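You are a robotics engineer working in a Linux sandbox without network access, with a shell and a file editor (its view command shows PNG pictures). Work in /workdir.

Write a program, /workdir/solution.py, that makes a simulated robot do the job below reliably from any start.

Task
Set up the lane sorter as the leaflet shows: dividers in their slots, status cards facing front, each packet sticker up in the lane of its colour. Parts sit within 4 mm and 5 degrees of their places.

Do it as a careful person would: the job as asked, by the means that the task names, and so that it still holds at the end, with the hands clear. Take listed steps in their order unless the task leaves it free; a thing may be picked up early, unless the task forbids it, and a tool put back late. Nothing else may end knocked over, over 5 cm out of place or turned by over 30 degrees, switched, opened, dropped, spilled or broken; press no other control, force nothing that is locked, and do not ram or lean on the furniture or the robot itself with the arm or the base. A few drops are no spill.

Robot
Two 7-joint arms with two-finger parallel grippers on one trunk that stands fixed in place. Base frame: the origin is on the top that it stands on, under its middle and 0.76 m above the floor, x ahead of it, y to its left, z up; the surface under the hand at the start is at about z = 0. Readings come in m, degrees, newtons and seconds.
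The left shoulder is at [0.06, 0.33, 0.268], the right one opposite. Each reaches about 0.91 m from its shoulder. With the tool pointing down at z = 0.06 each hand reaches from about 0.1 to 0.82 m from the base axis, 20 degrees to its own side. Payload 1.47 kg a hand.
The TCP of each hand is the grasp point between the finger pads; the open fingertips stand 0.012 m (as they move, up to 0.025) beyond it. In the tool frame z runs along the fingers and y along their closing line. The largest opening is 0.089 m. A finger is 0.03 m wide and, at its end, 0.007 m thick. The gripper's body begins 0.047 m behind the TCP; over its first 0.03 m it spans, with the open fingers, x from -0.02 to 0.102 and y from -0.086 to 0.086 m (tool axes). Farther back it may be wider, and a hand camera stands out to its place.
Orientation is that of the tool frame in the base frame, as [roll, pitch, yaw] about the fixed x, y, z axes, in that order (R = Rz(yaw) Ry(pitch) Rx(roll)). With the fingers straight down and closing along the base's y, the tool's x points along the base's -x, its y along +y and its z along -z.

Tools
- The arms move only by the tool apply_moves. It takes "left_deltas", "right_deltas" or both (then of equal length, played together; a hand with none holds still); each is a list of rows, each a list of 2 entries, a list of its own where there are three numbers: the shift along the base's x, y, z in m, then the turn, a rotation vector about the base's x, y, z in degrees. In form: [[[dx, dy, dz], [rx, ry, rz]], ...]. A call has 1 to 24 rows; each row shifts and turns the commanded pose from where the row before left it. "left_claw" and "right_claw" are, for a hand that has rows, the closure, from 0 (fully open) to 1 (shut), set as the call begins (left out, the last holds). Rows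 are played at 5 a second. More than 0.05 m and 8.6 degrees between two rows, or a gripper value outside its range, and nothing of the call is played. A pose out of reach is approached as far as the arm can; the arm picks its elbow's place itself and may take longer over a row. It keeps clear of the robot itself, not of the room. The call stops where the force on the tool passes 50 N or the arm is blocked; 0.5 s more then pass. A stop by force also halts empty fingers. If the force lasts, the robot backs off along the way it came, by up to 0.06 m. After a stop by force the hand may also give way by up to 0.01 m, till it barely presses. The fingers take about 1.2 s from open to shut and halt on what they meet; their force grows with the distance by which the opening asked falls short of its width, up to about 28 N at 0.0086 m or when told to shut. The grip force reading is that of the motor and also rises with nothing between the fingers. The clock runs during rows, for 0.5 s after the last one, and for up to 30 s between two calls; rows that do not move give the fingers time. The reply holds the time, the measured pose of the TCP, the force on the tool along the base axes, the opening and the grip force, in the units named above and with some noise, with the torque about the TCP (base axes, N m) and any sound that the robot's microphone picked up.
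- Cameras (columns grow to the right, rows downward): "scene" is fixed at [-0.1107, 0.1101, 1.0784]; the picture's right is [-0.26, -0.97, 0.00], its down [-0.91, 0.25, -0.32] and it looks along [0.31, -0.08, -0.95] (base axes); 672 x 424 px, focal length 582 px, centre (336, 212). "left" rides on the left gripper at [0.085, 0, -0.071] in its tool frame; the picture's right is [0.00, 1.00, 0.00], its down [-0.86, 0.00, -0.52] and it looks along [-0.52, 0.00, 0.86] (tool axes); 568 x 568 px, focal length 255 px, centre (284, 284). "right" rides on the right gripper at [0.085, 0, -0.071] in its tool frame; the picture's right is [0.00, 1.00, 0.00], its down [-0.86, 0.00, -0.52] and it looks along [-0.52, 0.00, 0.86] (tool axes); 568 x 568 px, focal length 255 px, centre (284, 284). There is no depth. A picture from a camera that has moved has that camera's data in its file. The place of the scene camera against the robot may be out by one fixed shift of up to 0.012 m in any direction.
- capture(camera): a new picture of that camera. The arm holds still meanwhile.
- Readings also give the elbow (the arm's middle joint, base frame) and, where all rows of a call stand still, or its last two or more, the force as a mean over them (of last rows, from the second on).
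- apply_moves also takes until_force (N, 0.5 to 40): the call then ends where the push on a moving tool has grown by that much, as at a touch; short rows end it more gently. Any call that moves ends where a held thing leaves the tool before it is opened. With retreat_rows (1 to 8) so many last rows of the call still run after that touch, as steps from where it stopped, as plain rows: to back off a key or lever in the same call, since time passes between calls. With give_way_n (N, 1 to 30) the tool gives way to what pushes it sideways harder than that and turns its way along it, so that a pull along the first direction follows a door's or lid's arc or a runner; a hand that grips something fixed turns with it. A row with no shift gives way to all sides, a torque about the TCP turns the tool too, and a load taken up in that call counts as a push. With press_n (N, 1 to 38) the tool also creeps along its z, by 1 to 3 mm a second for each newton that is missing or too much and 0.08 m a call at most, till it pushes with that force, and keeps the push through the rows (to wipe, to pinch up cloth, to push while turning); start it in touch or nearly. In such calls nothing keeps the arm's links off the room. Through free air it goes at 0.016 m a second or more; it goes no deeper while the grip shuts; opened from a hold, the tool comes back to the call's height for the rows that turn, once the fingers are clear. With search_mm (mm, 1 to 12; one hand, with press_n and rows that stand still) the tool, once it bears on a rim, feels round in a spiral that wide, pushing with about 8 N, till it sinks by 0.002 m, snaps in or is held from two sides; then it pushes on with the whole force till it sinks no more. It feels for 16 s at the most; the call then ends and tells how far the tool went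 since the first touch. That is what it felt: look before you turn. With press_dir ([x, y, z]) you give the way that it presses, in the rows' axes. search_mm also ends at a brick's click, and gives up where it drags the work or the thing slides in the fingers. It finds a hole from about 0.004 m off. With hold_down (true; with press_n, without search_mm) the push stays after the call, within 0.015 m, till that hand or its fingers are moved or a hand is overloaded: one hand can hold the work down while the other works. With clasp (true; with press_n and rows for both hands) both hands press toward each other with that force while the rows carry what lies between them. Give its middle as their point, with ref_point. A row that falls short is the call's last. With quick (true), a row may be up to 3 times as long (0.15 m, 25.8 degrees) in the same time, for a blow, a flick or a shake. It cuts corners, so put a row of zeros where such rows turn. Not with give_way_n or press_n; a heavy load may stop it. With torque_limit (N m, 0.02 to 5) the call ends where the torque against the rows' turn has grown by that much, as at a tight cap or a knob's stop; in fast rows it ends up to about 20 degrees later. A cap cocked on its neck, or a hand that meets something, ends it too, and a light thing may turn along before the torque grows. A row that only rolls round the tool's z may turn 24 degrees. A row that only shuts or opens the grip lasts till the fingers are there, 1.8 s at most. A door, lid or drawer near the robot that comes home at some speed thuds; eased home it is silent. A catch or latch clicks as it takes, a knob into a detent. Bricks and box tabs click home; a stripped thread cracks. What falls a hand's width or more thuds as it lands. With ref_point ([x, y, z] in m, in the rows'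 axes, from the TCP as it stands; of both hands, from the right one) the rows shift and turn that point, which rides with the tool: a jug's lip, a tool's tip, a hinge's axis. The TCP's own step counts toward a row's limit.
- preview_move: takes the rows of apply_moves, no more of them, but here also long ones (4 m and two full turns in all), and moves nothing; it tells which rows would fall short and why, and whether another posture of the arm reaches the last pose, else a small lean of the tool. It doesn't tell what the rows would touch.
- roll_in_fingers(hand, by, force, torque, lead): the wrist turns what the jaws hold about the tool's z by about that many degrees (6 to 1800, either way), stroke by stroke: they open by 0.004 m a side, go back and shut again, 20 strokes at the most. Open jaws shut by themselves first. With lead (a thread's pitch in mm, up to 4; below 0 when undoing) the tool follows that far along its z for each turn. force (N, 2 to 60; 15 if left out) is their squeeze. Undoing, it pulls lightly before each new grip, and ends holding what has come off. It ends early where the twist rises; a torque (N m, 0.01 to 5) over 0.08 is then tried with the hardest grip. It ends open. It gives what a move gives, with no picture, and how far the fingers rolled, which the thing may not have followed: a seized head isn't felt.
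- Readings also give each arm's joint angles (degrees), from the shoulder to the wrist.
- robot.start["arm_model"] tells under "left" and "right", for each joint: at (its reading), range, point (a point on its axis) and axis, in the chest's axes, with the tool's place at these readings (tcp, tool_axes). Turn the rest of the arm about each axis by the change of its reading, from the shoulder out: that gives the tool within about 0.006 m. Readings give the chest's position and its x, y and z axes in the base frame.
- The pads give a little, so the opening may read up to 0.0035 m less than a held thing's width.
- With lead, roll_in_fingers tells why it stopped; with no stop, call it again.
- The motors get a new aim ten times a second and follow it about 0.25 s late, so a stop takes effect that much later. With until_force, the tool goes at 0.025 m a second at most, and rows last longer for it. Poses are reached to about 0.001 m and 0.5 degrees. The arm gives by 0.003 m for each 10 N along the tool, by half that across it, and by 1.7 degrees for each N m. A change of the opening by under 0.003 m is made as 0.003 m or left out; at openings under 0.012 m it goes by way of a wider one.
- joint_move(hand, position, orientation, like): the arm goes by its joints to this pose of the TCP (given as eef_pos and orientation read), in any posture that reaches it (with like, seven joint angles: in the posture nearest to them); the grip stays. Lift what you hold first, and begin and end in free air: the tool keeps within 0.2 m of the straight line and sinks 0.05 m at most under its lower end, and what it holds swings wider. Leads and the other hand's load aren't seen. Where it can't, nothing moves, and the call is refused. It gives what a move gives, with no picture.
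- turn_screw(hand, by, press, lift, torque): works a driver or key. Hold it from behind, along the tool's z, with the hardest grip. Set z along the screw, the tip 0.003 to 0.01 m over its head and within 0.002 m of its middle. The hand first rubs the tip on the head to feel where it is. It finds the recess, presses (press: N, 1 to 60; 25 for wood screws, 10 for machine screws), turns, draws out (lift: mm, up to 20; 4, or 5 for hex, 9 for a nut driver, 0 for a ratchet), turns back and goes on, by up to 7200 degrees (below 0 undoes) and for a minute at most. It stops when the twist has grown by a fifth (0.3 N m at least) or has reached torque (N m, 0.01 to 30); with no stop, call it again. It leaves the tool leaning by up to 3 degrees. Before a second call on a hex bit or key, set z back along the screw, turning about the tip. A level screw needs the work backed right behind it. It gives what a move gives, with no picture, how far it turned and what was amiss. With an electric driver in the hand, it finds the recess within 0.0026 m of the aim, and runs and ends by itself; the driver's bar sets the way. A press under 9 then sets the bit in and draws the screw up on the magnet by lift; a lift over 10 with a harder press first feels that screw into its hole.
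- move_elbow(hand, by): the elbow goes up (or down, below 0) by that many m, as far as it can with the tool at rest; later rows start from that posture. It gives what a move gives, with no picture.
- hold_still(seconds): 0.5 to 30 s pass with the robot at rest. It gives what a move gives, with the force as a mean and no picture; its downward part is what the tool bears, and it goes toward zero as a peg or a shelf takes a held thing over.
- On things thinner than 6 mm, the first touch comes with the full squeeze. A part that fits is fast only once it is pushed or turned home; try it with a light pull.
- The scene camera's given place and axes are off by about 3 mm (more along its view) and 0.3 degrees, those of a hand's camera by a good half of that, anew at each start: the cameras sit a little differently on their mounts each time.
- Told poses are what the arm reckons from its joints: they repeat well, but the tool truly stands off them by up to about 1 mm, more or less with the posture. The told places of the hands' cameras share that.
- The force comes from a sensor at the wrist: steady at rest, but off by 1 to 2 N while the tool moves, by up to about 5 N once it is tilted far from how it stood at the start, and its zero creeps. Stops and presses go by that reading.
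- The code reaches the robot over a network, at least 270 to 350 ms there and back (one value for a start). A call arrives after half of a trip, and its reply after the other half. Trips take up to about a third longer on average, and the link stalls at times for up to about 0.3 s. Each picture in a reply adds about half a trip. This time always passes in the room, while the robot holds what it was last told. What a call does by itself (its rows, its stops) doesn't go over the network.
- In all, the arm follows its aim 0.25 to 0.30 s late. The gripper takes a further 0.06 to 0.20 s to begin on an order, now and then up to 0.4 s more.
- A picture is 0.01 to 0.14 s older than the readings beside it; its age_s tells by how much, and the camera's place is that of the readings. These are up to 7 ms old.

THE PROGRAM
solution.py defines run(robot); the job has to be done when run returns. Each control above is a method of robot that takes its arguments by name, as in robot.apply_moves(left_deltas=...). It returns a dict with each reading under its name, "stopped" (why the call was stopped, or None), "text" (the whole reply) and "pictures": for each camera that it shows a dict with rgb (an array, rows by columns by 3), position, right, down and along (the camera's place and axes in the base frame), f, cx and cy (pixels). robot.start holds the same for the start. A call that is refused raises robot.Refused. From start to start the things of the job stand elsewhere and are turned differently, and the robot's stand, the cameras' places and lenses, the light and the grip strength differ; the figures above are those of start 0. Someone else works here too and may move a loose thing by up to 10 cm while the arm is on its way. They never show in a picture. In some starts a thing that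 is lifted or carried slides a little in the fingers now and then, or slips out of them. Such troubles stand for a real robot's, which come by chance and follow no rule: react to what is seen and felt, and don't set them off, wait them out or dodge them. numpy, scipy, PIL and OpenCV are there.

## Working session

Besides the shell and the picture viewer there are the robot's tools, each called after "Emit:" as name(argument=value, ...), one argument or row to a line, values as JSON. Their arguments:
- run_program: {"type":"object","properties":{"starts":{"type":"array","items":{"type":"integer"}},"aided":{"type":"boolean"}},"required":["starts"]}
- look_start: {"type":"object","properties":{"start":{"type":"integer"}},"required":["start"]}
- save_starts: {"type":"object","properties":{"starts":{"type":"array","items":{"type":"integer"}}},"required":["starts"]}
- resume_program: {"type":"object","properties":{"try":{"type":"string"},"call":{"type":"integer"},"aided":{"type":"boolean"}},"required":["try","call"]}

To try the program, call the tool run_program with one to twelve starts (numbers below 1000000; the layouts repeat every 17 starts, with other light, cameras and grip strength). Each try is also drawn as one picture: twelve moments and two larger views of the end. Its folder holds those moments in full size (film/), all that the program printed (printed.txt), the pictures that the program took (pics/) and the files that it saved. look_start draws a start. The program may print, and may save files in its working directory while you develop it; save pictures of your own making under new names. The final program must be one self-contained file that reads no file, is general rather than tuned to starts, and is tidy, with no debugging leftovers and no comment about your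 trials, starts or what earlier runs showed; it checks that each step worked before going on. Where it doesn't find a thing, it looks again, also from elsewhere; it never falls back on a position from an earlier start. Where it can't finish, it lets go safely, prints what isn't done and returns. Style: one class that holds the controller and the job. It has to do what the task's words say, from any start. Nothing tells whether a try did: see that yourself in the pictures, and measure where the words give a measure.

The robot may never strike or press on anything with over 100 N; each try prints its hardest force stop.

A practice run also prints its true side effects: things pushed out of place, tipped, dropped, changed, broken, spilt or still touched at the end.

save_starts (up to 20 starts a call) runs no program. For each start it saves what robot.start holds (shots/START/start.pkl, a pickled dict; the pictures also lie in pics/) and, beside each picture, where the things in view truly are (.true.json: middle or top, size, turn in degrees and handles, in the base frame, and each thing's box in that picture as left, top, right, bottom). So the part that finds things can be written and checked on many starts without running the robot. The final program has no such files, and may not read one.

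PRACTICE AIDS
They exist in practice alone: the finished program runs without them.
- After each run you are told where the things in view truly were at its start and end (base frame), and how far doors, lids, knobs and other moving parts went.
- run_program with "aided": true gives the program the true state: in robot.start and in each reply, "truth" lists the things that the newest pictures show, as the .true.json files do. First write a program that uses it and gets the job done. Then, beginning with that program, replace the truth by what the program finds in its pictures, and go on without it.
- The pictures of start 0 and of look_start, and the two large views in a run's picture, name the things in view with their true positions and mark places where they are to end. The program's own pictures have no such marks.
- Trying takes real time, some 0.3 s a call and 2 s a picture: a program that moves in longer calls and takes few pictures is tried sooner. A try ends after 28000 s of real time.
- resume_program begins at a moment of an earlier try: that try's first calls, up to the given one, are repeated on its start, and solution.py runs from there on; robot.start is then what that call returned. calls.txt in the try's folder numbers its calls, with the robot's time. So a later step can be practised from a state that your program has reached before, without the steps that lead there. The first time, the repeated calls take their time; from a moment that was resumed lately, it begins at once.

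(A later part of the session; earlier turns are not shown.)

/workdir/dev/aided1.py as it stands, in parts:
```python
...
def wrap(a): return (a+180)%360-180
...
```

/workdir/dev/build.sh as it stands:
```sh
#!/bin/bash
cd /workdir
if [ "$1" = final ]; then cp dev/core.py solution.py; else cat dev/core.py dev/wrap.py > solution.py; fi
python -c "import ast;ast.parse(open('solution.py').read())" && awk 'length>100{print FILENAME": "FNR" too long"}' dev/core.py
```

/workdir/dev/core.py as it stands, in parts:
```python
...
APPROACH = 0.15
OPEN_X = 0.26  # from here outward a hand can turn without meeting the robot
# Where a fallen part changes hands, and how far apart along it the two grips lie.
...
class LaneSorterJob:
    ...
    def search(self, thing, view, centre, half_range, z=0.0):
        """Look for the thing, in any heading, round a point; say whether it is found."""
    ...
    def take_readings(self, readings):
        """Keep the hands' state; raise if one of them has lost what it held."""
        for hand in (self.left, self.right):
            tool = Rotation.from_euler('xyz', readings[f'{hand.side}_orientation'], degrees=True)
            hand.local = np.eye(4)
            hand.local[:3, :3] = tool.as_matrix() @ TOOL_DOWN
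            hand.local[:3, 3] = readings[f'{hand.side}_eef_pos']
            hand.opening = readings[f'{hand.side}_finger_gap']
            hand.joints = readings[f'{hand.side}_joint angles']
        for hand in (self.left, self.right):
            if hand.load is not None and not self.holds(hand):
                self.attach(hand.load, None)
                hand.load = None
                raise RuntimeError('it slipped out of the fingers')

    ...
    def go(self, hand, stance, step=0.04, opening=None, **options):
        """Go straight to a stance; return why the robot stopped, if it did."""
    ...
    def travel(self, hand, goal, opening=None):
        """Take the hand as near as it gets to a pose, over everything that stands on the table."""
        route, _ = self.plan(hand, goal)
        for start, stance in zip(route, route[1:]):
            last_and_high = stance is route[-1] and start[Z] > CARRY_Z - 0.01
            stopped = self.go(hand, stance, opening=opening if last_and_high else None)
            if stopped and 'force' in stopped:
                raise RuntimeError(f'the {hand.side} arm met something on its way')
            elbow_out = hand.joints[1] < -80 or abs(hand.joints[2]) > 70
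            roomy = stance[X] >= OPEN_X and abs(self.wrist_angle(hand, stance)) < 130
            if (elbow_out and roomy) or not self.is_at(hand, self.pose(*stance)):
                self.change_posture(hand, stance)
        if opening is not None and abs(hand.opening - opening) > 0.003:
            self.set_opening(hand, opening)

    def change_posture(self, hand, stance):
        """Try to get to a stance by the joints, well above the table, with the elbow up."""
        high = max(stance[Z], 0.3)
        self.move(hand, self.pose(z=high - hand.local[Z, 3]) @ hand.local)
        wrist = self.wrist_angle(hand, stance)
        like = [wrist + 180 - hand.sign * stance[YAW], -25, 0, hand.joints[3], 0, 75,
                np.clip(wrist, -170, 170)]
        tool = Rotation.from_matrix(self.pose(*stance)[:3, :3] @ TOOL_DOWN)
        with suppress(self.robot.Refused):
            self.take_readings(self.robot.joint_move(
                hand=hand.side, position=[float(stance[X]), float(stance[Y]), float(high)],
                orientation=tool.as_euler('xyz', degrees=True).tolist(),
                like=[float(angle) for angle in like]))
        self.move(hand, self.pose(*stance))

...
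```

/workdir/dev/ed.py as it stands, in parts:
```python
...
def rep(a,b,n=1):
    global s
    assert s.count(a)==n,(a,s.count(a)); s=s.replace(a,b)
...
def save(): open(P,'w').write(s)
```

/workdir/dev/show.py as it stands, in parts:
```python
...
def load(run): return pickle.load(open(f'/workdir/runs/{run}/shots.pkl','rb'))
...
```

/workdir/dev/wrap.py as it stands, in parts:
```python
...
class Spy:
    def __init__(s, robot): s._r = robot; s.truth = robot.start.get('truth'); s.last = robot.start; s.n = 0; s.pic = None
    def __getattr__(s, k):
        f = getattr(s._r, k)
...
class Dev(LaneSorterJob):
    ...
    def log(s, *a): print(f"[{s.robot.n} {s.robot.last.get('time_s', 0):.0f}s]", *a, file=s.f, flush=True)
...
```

```bash
cd /workdir; grep -l move_elbow dev/*.py; cat > /tmp/el.py <<'E'
import sys,re,glob,numpy as np
for r in sorted(sum([glob.glob(f'runs/{p}*') for p in sys.argv[1:]],[])):
    n=int(r.split('start')[1]); out={'l':[], 'r':[]}; cp=0
    for l in open(r+'/log.txt'):
        cp+='> change_posture' in l
        m=re.search(r'go (\w) .*ez ([\d.]+) \[ *(-?\d+) +(-?\d+)\]',l)
        if m: out[m[1]].append((int(m[3]),int(m[4]),float(m[2])*100))
    s=''
    for h in 'lr':
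        A=np.array(out[h]); o=A[np.abs(A[:,1])>=55]
        s+=f' {h}: minz {A[:,2].min():.0f} maxy {np.abs(A[:,1]).max():.0f} out {len(o):2d} outminz {o[:,2].min() if len(o) else 0:2.0f} |'
    print(r[5:],'L%2d'%(n%17),s,'cp',cp)
E
python /tmp/el.py 054 055 056 057; python - <<'E'
import pickle
s=pickle.load(open('/workdir/shots/0/start.pkl','rb'))
import pprint; pprint.pprint(s['arm_model']['left'],width=200)
E
```

```text
054_start112 L10  l: minz 43 maxy 51 out  0 outminz  0 | r: minz 30 maxy 61 out  9 outminz 32 | cp 0
054_start129 L10  l: minz 44 maxy 52 out  0 outminz  0 | r: minz 30 maxy 62 out  9 outminz 31 | cp 0
054_start146 L10  l: minz 42 maxy 51 out  0 outminz  0 | r: minz 30 maxy 62 out  9 outminz 32 | cp 0
054_start155 L 2  l: minz 34 maxy 56 out  4 outminz 46 | r: minz 48 maxy 52 out  0 outminz  0 | cp 3
054_start156 L 3  l: minz 43 maxy 51 out  0 outminz  0 | r: minz 47 maxy 38 out  0 outminz  0 | cp 0
054_start162 L 9  l: minz 40 maxy 59 out  3 outminz 40 | r: minz 38 maxy 58 out  7 outminz 38 | cp 0
054_start163 L10  l: minz 42 maxy 49 out  0 outminz  0 | r: minz 30 maxy 62 out 11 outminz 30 | cp 0
054_start166 L13  l: minz 40 maxy 57 out 10 outminz 40 | r: minz 24 maxy 62 out 23 outminz 24 | cp 1
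054_start167 L14  l: minz 35 maxy 60 out 15 outminz 35 | r: minz 24 maxy 61 out 22 outminz 24 | cp 1
054_start168 L15  l: minz 32 maxy 60 out  7 outminz 32 | r: minz 42 maxy 51 out  0 outminz  0 | cp 3
054_start27 L10  l: minz 43 maxy 49 out  0 outminz  0 | r: minz 30 maxy 59 out  8 outminz 41 | cp 0
054_start44 L10  l: minz 42 maxy 51 out  0 outminz  0 | r: minz 31 maxy 62 out 11 outminz 31 | cp 0
055_start153 L 0  l: minz 40 maxy 57 out  5 outminz 40 | r: minz 25 maxy 62 out 31 outminz 25 | cp 1
055_start154 L 1  l: minz 39 maxy 60 out  1 outminz 39 | r: minz 28 maxy 62 out 28 outminz 28 | cp 2
055_start155 L 2  l: minz 45 maxy 49 out  0 outminz  0 | r: minz 43 maxy 55 out  1 outminz 43 | cp 0
055_start157 L 4  l: minz 47 maxy 52 out  0 outminz  0 | r: minz 32 maxy 60 out 17 outminz 32 | cp 0
055_start158 L 5  l: minz 45 maxy 52 out  0 outminz  0 | r: minz 41 maxy 56 out 10 outminz 41 | cp 0
055_start159 L 6  l: minz 38 maxy 57 out  1 outminz 42 | r: minz 54 maxy 41 out  0 outminz  0 | cp 5
055_start160 L 7  l: minz 47 maxy 48 out  0 outminz  0 | r: minz 38 maxy 55 out  2 outminz 38 | cp 0
055_start161 L 8  l: minz 46 maxy 53 out  0 outminz  0 | r: minz 35 maxy 54 out  0 outminz  0 | cp 0
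055_start164 L11  l: minz 39 maxy 59 out  6 outminz 39 | r: minz 29 maxy 55 out  3 outminz 39 | cp 0
055_start165 L12  l: minz 46 maxy 52 out  0 outminz  0 | r: minz 30 maxy 58 out 11 outminz 30 | cp 0
055_start169 L16  l: minz 41 maxy 57 out  1 outminz 41 | r: minz 35 maxy 59 out 15 outminz 35 | cp 0
055_start172 L 2  l: minz 44 maxy 43 out  0 outminz  0 | r: minz 44 maxy 55 out  1 outminz 44 | cp 0
056_start170 L 0  l: minz 38 maxy 60 out  4 outminz 38 | r: minz 39 maxy 55 out  1 outminz 43 | cp 0
056_start171 L 1  l: minz 40 maxy 59 out  2 outminz 40 | r: minz 38 maxy 54 out  0 outminz  0 | cp 0
056_start173 L 3  l: minz 43 maxy 52 out  0 outminz  0 | r: minz 47 maxy 38 out  0 outminz  0 | cp 0
056_start174 L 4  l: minz 47 maxy 50 out  0 outminz  0 | r: minz 35 maxy 60 out  9 outminz 35 | cp 0
056_start175 L 5  l: minz 44 maxy 52 out  0 outminz  0 | r: minz 40 maxy 57 out 10 outminz 40 | cp 0
056_start176 L 6  l: minz 37 maxy 60 out 14 outminz 37 | r: minz 38 maxy 54 out  0 outminz  0 | cp 0
056_start177 L 7  l: minz 47 maxy 46 out  0 outminz  0 | r: minz 38 maxy 56 out  8 outminz 38 | cp 1
056_start178 L 8  l: minz 36 maxy 61 out  4 outminz 36 | r: minz 34 maxy 61 out 15 outminz 34 | cp 6
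056_start179 L 9  l: minz 43 maxy 56 out  1 outminz 43 | r: minz 39 maxy 57 out  7 outminz 39 | cp 0
056_start181 L11  l: minz 38 maxy 60 out  6 outminz 38 | r: minz 30 maxy 55 out  2 outminz 39 | cp 0
056_start183 L13  l: minz 38 maxy 59 out  7 outminz 38 | r: minz 33 maxy 61 out 29 outminz 33 | cp 1
056_start184 L14  l: minz 36 maxy 60 out 15 outminz 36 | r: minz 34 maxy 60 out  8 outminz 34 | cp 1
057_start180 L10  l: minz 42 maxy 50 out  0 outminz  0 | r: minz 27 maxy 62 out 16 outminz 27 | cp 0
057_start182 L12  l: minz 46 maxy 51 out  0 outminz  0 | r: minz 34 maxy 52 out  0 outminz  0 | cp 0
057_start185 L15  l: minz 39 maxy 58 out  1 outminz 39 | r: minz 43 maxy 52 out  0 outminz  0 | cp 0
057_start186 L16  l: minz 40 maxy 58 out  1 outminz 40 | r: minz 35 maxy 59 out 15 outminz 35 | cp 0
057_start187 L 0  l: minz 37 maxy 61 out  6 outminz 37 | r: minz 31 maxy 60 out 27 outminz 31 | cp 3
057_start188 L 1  l: minz 43 maxy 54 out  0 outminz  0 | r: minz 38 maxy 54 out  0 outminz  0 | cp 0
057_start189 L 2  l: minz 44 maxy 44 out  0 outminz  0 | r: minz 44 maxy 55 out  1 outminz 44 | cp 0
057_start190 L 3  l: minz 44 maxy 55 out  1 outminz 44 | r: minz 47 maxy 39 out  0 outminz  0 | cp 0
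057_start191 L 4  l: minz 47 maxy 52 out  0 outminz  0 | r: minz 37 maxy 59 out 10 outminz 37 | cp 0
057_start192 L 5  l: minz 45 maxy 53 out  0 outminz  0 | r: minz 40 maxy 57 out 11 outminz 40 | cp 0
057_start193 L 6  l: minz 37 maxy 60 out 13 outminz 37 | r: minz 38 maxy 54 out  0 outminz  0 | cp 0
057_start194 L 7  l: minz 46 maxy 53 out  0 outminz  0 | r: minz 37 maxy 55 out  3 outminz 37 | cp 0
{'at': [63.59, -38.18, -48.34, 132.27, -28.28, 77.0, -150.87],
 'axis': [[0.0, 0.0, -1.0], [0.8956, 0.4448, 0.0], [0.275, -0.5537, -0.786], [0.3342, 0.8216, -0.4618], [-0.8521, 0.4728, 0.2246], [0.4852, 0.8744, -0.0002], [-0.0002, 0.0003, 1.0]],
 'point': [[0.06, 0.33, 0.0], [0.06, 0.33, 0.0], [-0.0206, 0.4922, 0.2303], [0.0268, 0.4851, 0.2519], [0.3498, 0.3478, 0.2415], [0.3498, 0.3478, 0.2415], [0.4163, 0.3109, 0.1445]],
 'range': [[-175.0, 175.0], [-116.0, 118.0], [-175.0, 175.0], [-3.0, 181.0], [-175.0, 175.0], [-95.0, 178.0], [-175.0, 175.0]],
 'slides': [False, False, False, False, False, False, False],
 'tcp': [0.4163, 0.3109, -0.0053],
 'tool_axes': [[-1.0, -0.0018, -0.0002], [-0.0018, 1.0, -0.0003], [0.0002, -0.0003, -1.0]]}
```

```bash
cd /workdir; grep -E "go l|change_post|> install" runs/057_start187/log.txt | sed -E 's/off \[[^]]*\]//; s/F \[[^]]*\]//; s/gap [0-9.]+//; s/ +/ /g' | cut -c1-130 | head -70
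```

```text
[1 1s] go l [418. 199. 340. 0. 0. 0.] q [ 85 -33 -48 116 -24 87 -137] ez 0.53 [ 8 46] 
[4 8s] go l [300. 300. 400. 170. 0. 0.] q [ 28 -44 -11 124 -8 100 9] ez 0.51 [-8 41] 
[10 16s] go l [300. 429. 400. 170. 0. 0.] q [ 25 -47 -25 121 -18 102 -7] ez 0.50 [-9 42] 
[20 29s] > change_posture right
[34 57s] go l [260. 38. 220. 30. 0. 0.] q [ 85 -25 -27 140 -12 63 -84] ez 0.55 [ 7 41] 
[38 62s] go l [260. -22. 280. 120. 0. 0.] q [ 72 -14 -10 123 -3 71 2] ez 0.57 [ 6 35] 
[42 68s] go l [260. -82. 220. 210. 0. 0.] q [ 65 -2 -1 120 0 62 94] ez 0.56 [ 7 29] 
[44 69s] > install divider 1
[46 76s] go l [260. 328. 340. 20. 0. 0.] q [ 88 -80 -29 136 -33 118 -86] ez 0.37 [ 7 61] stopped in row 24 (left hand): the arm wa
[46 76s] > change_posture left
[47 78s] go l [259. 310. 340. 29. -0. 0.] q [ 88 -79 -29 135 -33 118 -86] ez 0.37 [ 7 60] 
[49 81s] go l [260. 328. 340. 20. 0. 0.] q [ 22 -57 -11 140 -10 97 -145] ez 0.47 [-13 42] 
[53 89s] go l [299. 275. 220. 180. 0. 0.] q [-23 -54 30 155 24 77 -11] ez 0.47 [-12 22] 
[59 93s] go l [300. 260. 220. 180. 0. 0.] q [-22 -54 31 154 25 77 -9] ez 0.48 [-12 22] 
[63 97s] go l [300. 320. 220. 180. 0. 0.] q [-26 -53 23 156 19 75 -17] ez 0.48 [-11 22] 
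[64 98s] go l [300. 321. 220. 180. 0. 0.] q [-26 -53 23 156 19 75 -17] ez 0.48 [-11 22] 
[65 100s] go l [300. 320. 115. 180. 0. 0.] q [-24 -44 31 169 26 53 -18] ez 0.51 [-8 23] 
[68 104s] go l [300. 320. 75. 180. 0. 0.] q [-25 -35 35 172 30 42 -18] ez 0.53 [-4 24] 
[71 108s] go l [301. 320. 75. 180. 0. -0.] q [-25 -35 35 172 30 42 -18] ez 0.53 [-4 24] 
[72 109s] go l [301. 320. 110. 180. 0. 0.] q [-24 -43 31 170 27 52 -17] ez 0.51 [-8 23] 
[74 111s] go l [300. 319. 220. 180. 0. 0.] q [-27 -53 24 156 20 76 -17] ez 0.48 [-11 21] 
[75 115s] go l [ 260. -117. 220. 178. 0. 0.] q [-39 -43 86 110 44 77 32] ez 0.48 [-5 16] 
[75 115s] > change_posture left
[76 117s] go l [ 261. -117. 300. 178. 0. 0.] q [-39 -39 81 100 38 87 36] ez 0.50 [-4 17] 
[78 122s] go l [ 260. -117. 220. 178. 0. 0.] q [ 60 4 6 114 0 62 64] ez 0.56 [ 9 26] 
[79 124s] go l [ 196. -117. 220. 178. 0. 0.] q [ 64 0 10 118 0 62 71] ez 0.56 [ 7 28] 
[83 127s] go l [ 196. -117. 220. 178. 0. 0.] q [ 64 0 10 118 0 62 71] ez 0.56 [ 7 28] 
[84 128s] go l [ 196. -117. 175. 178. 0. 0.] q [ 63 3 10 122 -1 55 72] ez 0.56 [ 8 26] 
[85 133s] go l [ 196. -117. 74. 178. 0. 0.] q [ 68 12 5 128 -2 39 72] ez 0.54 [ 9 22] stopped in row 21 (left hand): the force on 
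[88 137s] go l [ 196. -117. 80. 178. 0. 0.] q [ 68 12 5 128 -2 39 72] ez 0.54 [ 9 22] 
[90 139s] go l [ 196. -117. 220. 178. 0. 0.] q [ 66 0 7 119 0 61 71] ez 0.56 [ 7 27] 
[91 140s] go l [198. -57. 220. 178. 0. 0.] q [ 65 -11 6 130 1 61 68] ez 0.57 [ 5 33] 
[93 141s] > install divider 2
[97 144s] go l [260. -57. 221. 178. 0. 0.] q [ 61 -6 2 125 0 61 60] ez 0.56 [ 6 31] 
[98 147s] go l [300. 305. 220. 180. 0. 0.] q [ 38 -54 -26 156 -22 76 28] ez 0.48 [-9 47] 
[102 151s] go l [300. 365. 220. 180. 0. 0.] q [ 33 -58 -32 155 -27 79 20] ez 0.46 [-11 47] 
[103 153s] go l [300. 365. 115. 180. 0. 0.] q [ 32 -49 -45 167 -38 59 21] ez 0.49 [-8 46] 
[106 158s] go l [300. 365. 75. 180. -0. 0.] q [ 32 -40 -50 170 -43 47 21] ez 0.51 [-5 45] 
[109 161s] go l [300. 365. 74. 180. -0. 0.] q [ 32 -40 -50 170 -43 47 22] ez 0.51 [-5 45] 
[110 163s] go l [300. 365. 109. 180. -0. 0.] q [ 31 -49 -45 168 -39 58 21] ez 0.49 [-8 46] 
[112 164s] go l [300. 365. 220. 180. 0. 0.] q [ 34 -58 -33 155 -28 80 20] ez 0.46 [-11 47] 
[113 168s] go l [260. -22. 220. 178. 0. 0.] q [ 60 -12 0 131 0 61 58] ez 0.57 [ 5 33] 
[114 170s] go l [198. -22. 220. 178. 0. 0.] q [ 63 -18 5 136 2 61 66] ez 0.56 [ 3 36] stopped in row 2 (left hand): the held thing
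[116 172s] go l [260. -21. 220. 178. 0. 0.] q [ 59 -12 1 131 0 61 59] ez 0.57 [ 5 33] 
[117 177s] go l [300. 314. 340. 20. 0. 0.] q [ 78 -69 -34 133 -33 109 -108] ez 0.41 [ 3 58] 
[121 185s] go l [299. 275. 220. 180. 0. 0.] q [ 32 -49 -16 156 -12 73 25] ez 0.50 [-9 43] 
[125 189s] go l [300. 335. 220. 150. 0. 0.] q [ 34 -56 -28 156 -23 77 -7] ez 0.47 [-10 47] 
[129 194s] go l [300. 235. 220. 90. 0. 0.] q [ 60 -52 -31 153 -25 75 -44] ez 0.48 [-1 51] 
[133 201s] go l [260. -82. 220. 178. 0. 0.] q [ 63 -2 1 121 0 61 62] ez 0.56 [ 7 29] 
[134 202s] go l [196. -82. 220. 178. 0. 0.] q [ 66 -6 6 125 0 61 70] ez 0.57 [ 6 30] 
[138 206s] go l [260. -82. 220. 178. 0. -0.] q [ 62 -1 2 120 0 62 62] ez 0.56 [ 7 28] 
[139 208s] go l [260. -22. 250. 210. 0. 0.] q [ 62 -13 -2 128 0 66 91] ez 0.57 [ 5 34] 
[143 214s] go l [260. -22. 250. 120. 0. 0.] q [ 69 -13 -8 127 -2 66 2] ez 0.56 [ 6 34] 
[147 219s] go l [260. -22. 250. 30. 0. 0.] q [ 79 -14 -17 127 -4 66 -86] ez 0.57 [ 7 35] 
[153 234s] go l [260. -15. 240. 183. -6. 0.] q [ 63 -11 -6 126 5 68 58] ez 0.57 [ 6 33] 
[154 236s] go l [202. -15. 240. 183. -6. 0.] q [ 69 -17 -4 132 5 67 66] ez 0.56 [ 5 36] 
[155 237s] go l [201. -15. 239. 183. -6. 0.] q [ 69 -17 -4 132 5 67 66] ez 0.56 [ 5 36] 
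[157 244s] go l [185. -16. 91. 183. -6. 0.] q [ 69 -4 -2 146 9 40 63] ez 0.56 [ 7 30] 
[158 246s] go l [186. -15. 92. 183. -6. 0.] q [ 69 -4 -2 147 9 40 63] ez 0.56 [ 7 30] 
[159 247s] go l [186. -16. 91. 183. -6. 0.] q [ 69 -4 -2 147 9 40 64] ez 0.56 [ 7 30] 
[160 249s] go l [190. -15. 151. 183. -6. 0.] q [ 68 -12 -1 142 7 52 65] ez 0.57 [ 5 33] 
[162 251s] go l [190. -15. 220. 183. -6. 0.] q [ 70 -17 -4 136 5 64 67] ez 0.56 [ 4 36] 
[163 252s] go l [199. -21. 220. 178. 0. 0.] q [ 70 -17 -1 136 0 61 67] ez 0.56 [ 4 36] 
[167 255s] go l [199. -22. 220. 178. 0. 0.] q [ 70 -17 -1 136 0 61 67] ez 0.56 [ 4 36] 
[168 257s] go l [199. -22. 178. 178. 0. 0.] q [ 69 -14 -1 141 0 53 67] ez 0.57 [ 5 34] 
[169 262s] go l [199. -22. 77. 178. 0. 0.] q [ 68 -3 0 147 0 36 67] ez 0.56 [ 7 29] stopped in row 21 (left hand): the force on th
[172 265s] go l [199. -21. 84. 178. 0. 0.] q [ 68 -3 0 147 0 36 67] ez 0.56 [ 7 29] 
[174 267s] go l [199. -21. 220. 178. 0. 0.] q [ 66 -17 2 136 1 61 66] ez 0.56 [ 4 36] 
[175 268s] go l [197. -81. 220. 178. 0. 0.] q [ 67 -6 4 125 0 61 70] ez 0.56 [ 6 30] 
[177 270s] > install divider 3
```

```bash
cd /workdir/dev; cat ed.py | head -20; python - <<'E'
import ed; from ed import *
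rep("""            hand.joints = readings[f'{hand.side}_joint angles']
""","""            hand.joints = readings[f'{hand.side}_joint angles']
            hand.elbow = readings[f'{hand.side}_elbow']
""")
rep("""            stopped = self.go(hand, stance, opening=opening if last_and_high else None)
""","""            stopped = self.cross(hand, start, stance, opening if last_and_high else None)
""")
rep("""    def change_posture(self, hand, stance):
""",'''    def cross(self, hand, start, end, opening):
        """Go along a leg of a route; outward in stages, raising the elbow where it swings out."""
        stages = int(max(hand.sign * (end[Y] - start[Y]), 0) / OUTWARD_STAGE) + 1
        for stance in np.linspace(start, end, stages + 1)[1:]:
            if stages > 1 and hand.sign * hand.elbow[Y] > hand.elbow[Z]:
                with suppress(self.robot.Refused):
                    self.take_readings(self.robot.move_elbow(hand=hand.side, by=0.2))
            stopped = self.go(hand, stance, opening=opening)
            if stopped:
                return stopped
        return None

    def change_posture(self, hand, stance):
''')
rep("""OPEN_X = 0.26 ""","""OUTWARD_STAGE = 0.15
OPEN_X = 0.26 """)
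save()
E
python - <<'E'
p='/workdir/dev/wrap.py'; s=open(p).read()
s=s.replace("""                s.last = r
""","""                if k == 'move_elbow': s.log('ELBOW', kw, s.last[kw['hand'] + '_elbow'], '->', r[kw['hand'] + '_elbow'], r['stopped'], np.round(np.subtract(r[kw['hand'] + '_eef_pos'], s.last[kw['hand'] + '_eef_pos']) * 1000), r['time_s'] - s.last['time_s'])
                s.last = r
""")
open(p,'w').write(s)
E
./build.sh; grep -n "opening=\|travel(" core.py
```

```text
P='/workdir/dev/core.py'
s=open(P).read()
def rep(a,b,n=1):
    global s
    assert s.count(a)==n,(a,s.count(a)); s=s.replace(a,b)
def between(a,b,new):
    global s
    i=s.index(a); k=s.index(b,i+1); s=s[:i]+new+s[k:]
def save(): open(P,'w').write(s)
160:            self.travel(self.right, self.pose(min(x + ahead, 0.48), y + aside, 0.32, 0, -20))
244:            self.travel(hand, viewpoint)
334:            self.travel(far, self.level(self.base.local @ grips[0], CARRY_Z), FULL_OPENING)
396:    def look_down(self, hand, x, y, z, yaw, opening=None):
400:        self.travel(hand, self.pose(x, y, z, hand.sign * yaw), opening)
488:            self.travel(hand, viewpoint, FULL_OPENING if part.kind == 'packet' else None)
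548:        self.move(hand, hand.local, opening=opening)
682:                                       opening=opening, advance=advance, grip=grip, span=span))
749:        self.travel(hand, self.pose(*HANDOVER_PLACE, roll=-45 * hand.sign) @ self.pose(yaw=yaw))
756:        self.travel(other, slant @ self.pose(0, 0.11 * other.sign, 0.11), FULL_OPENING)
775:            self.travel(taker, self.where(part) @ part.grip @ self.pose(z=APPROACH), opening)
1513:    def go(self, hand, stance, step=0.04, opening=None, **options):
1540:    def come_over(self, hand, goal, clearance, opening=None):
1543:        self.travel(hand, above, opening)
1551:        self.travel(hand, above, opening)
1562:    def travel(self, hand, goal, opening=None):
1584:            stopped = self.go(hand, stance, opening=opening)
1613:            self.travel(hand, goal)
```

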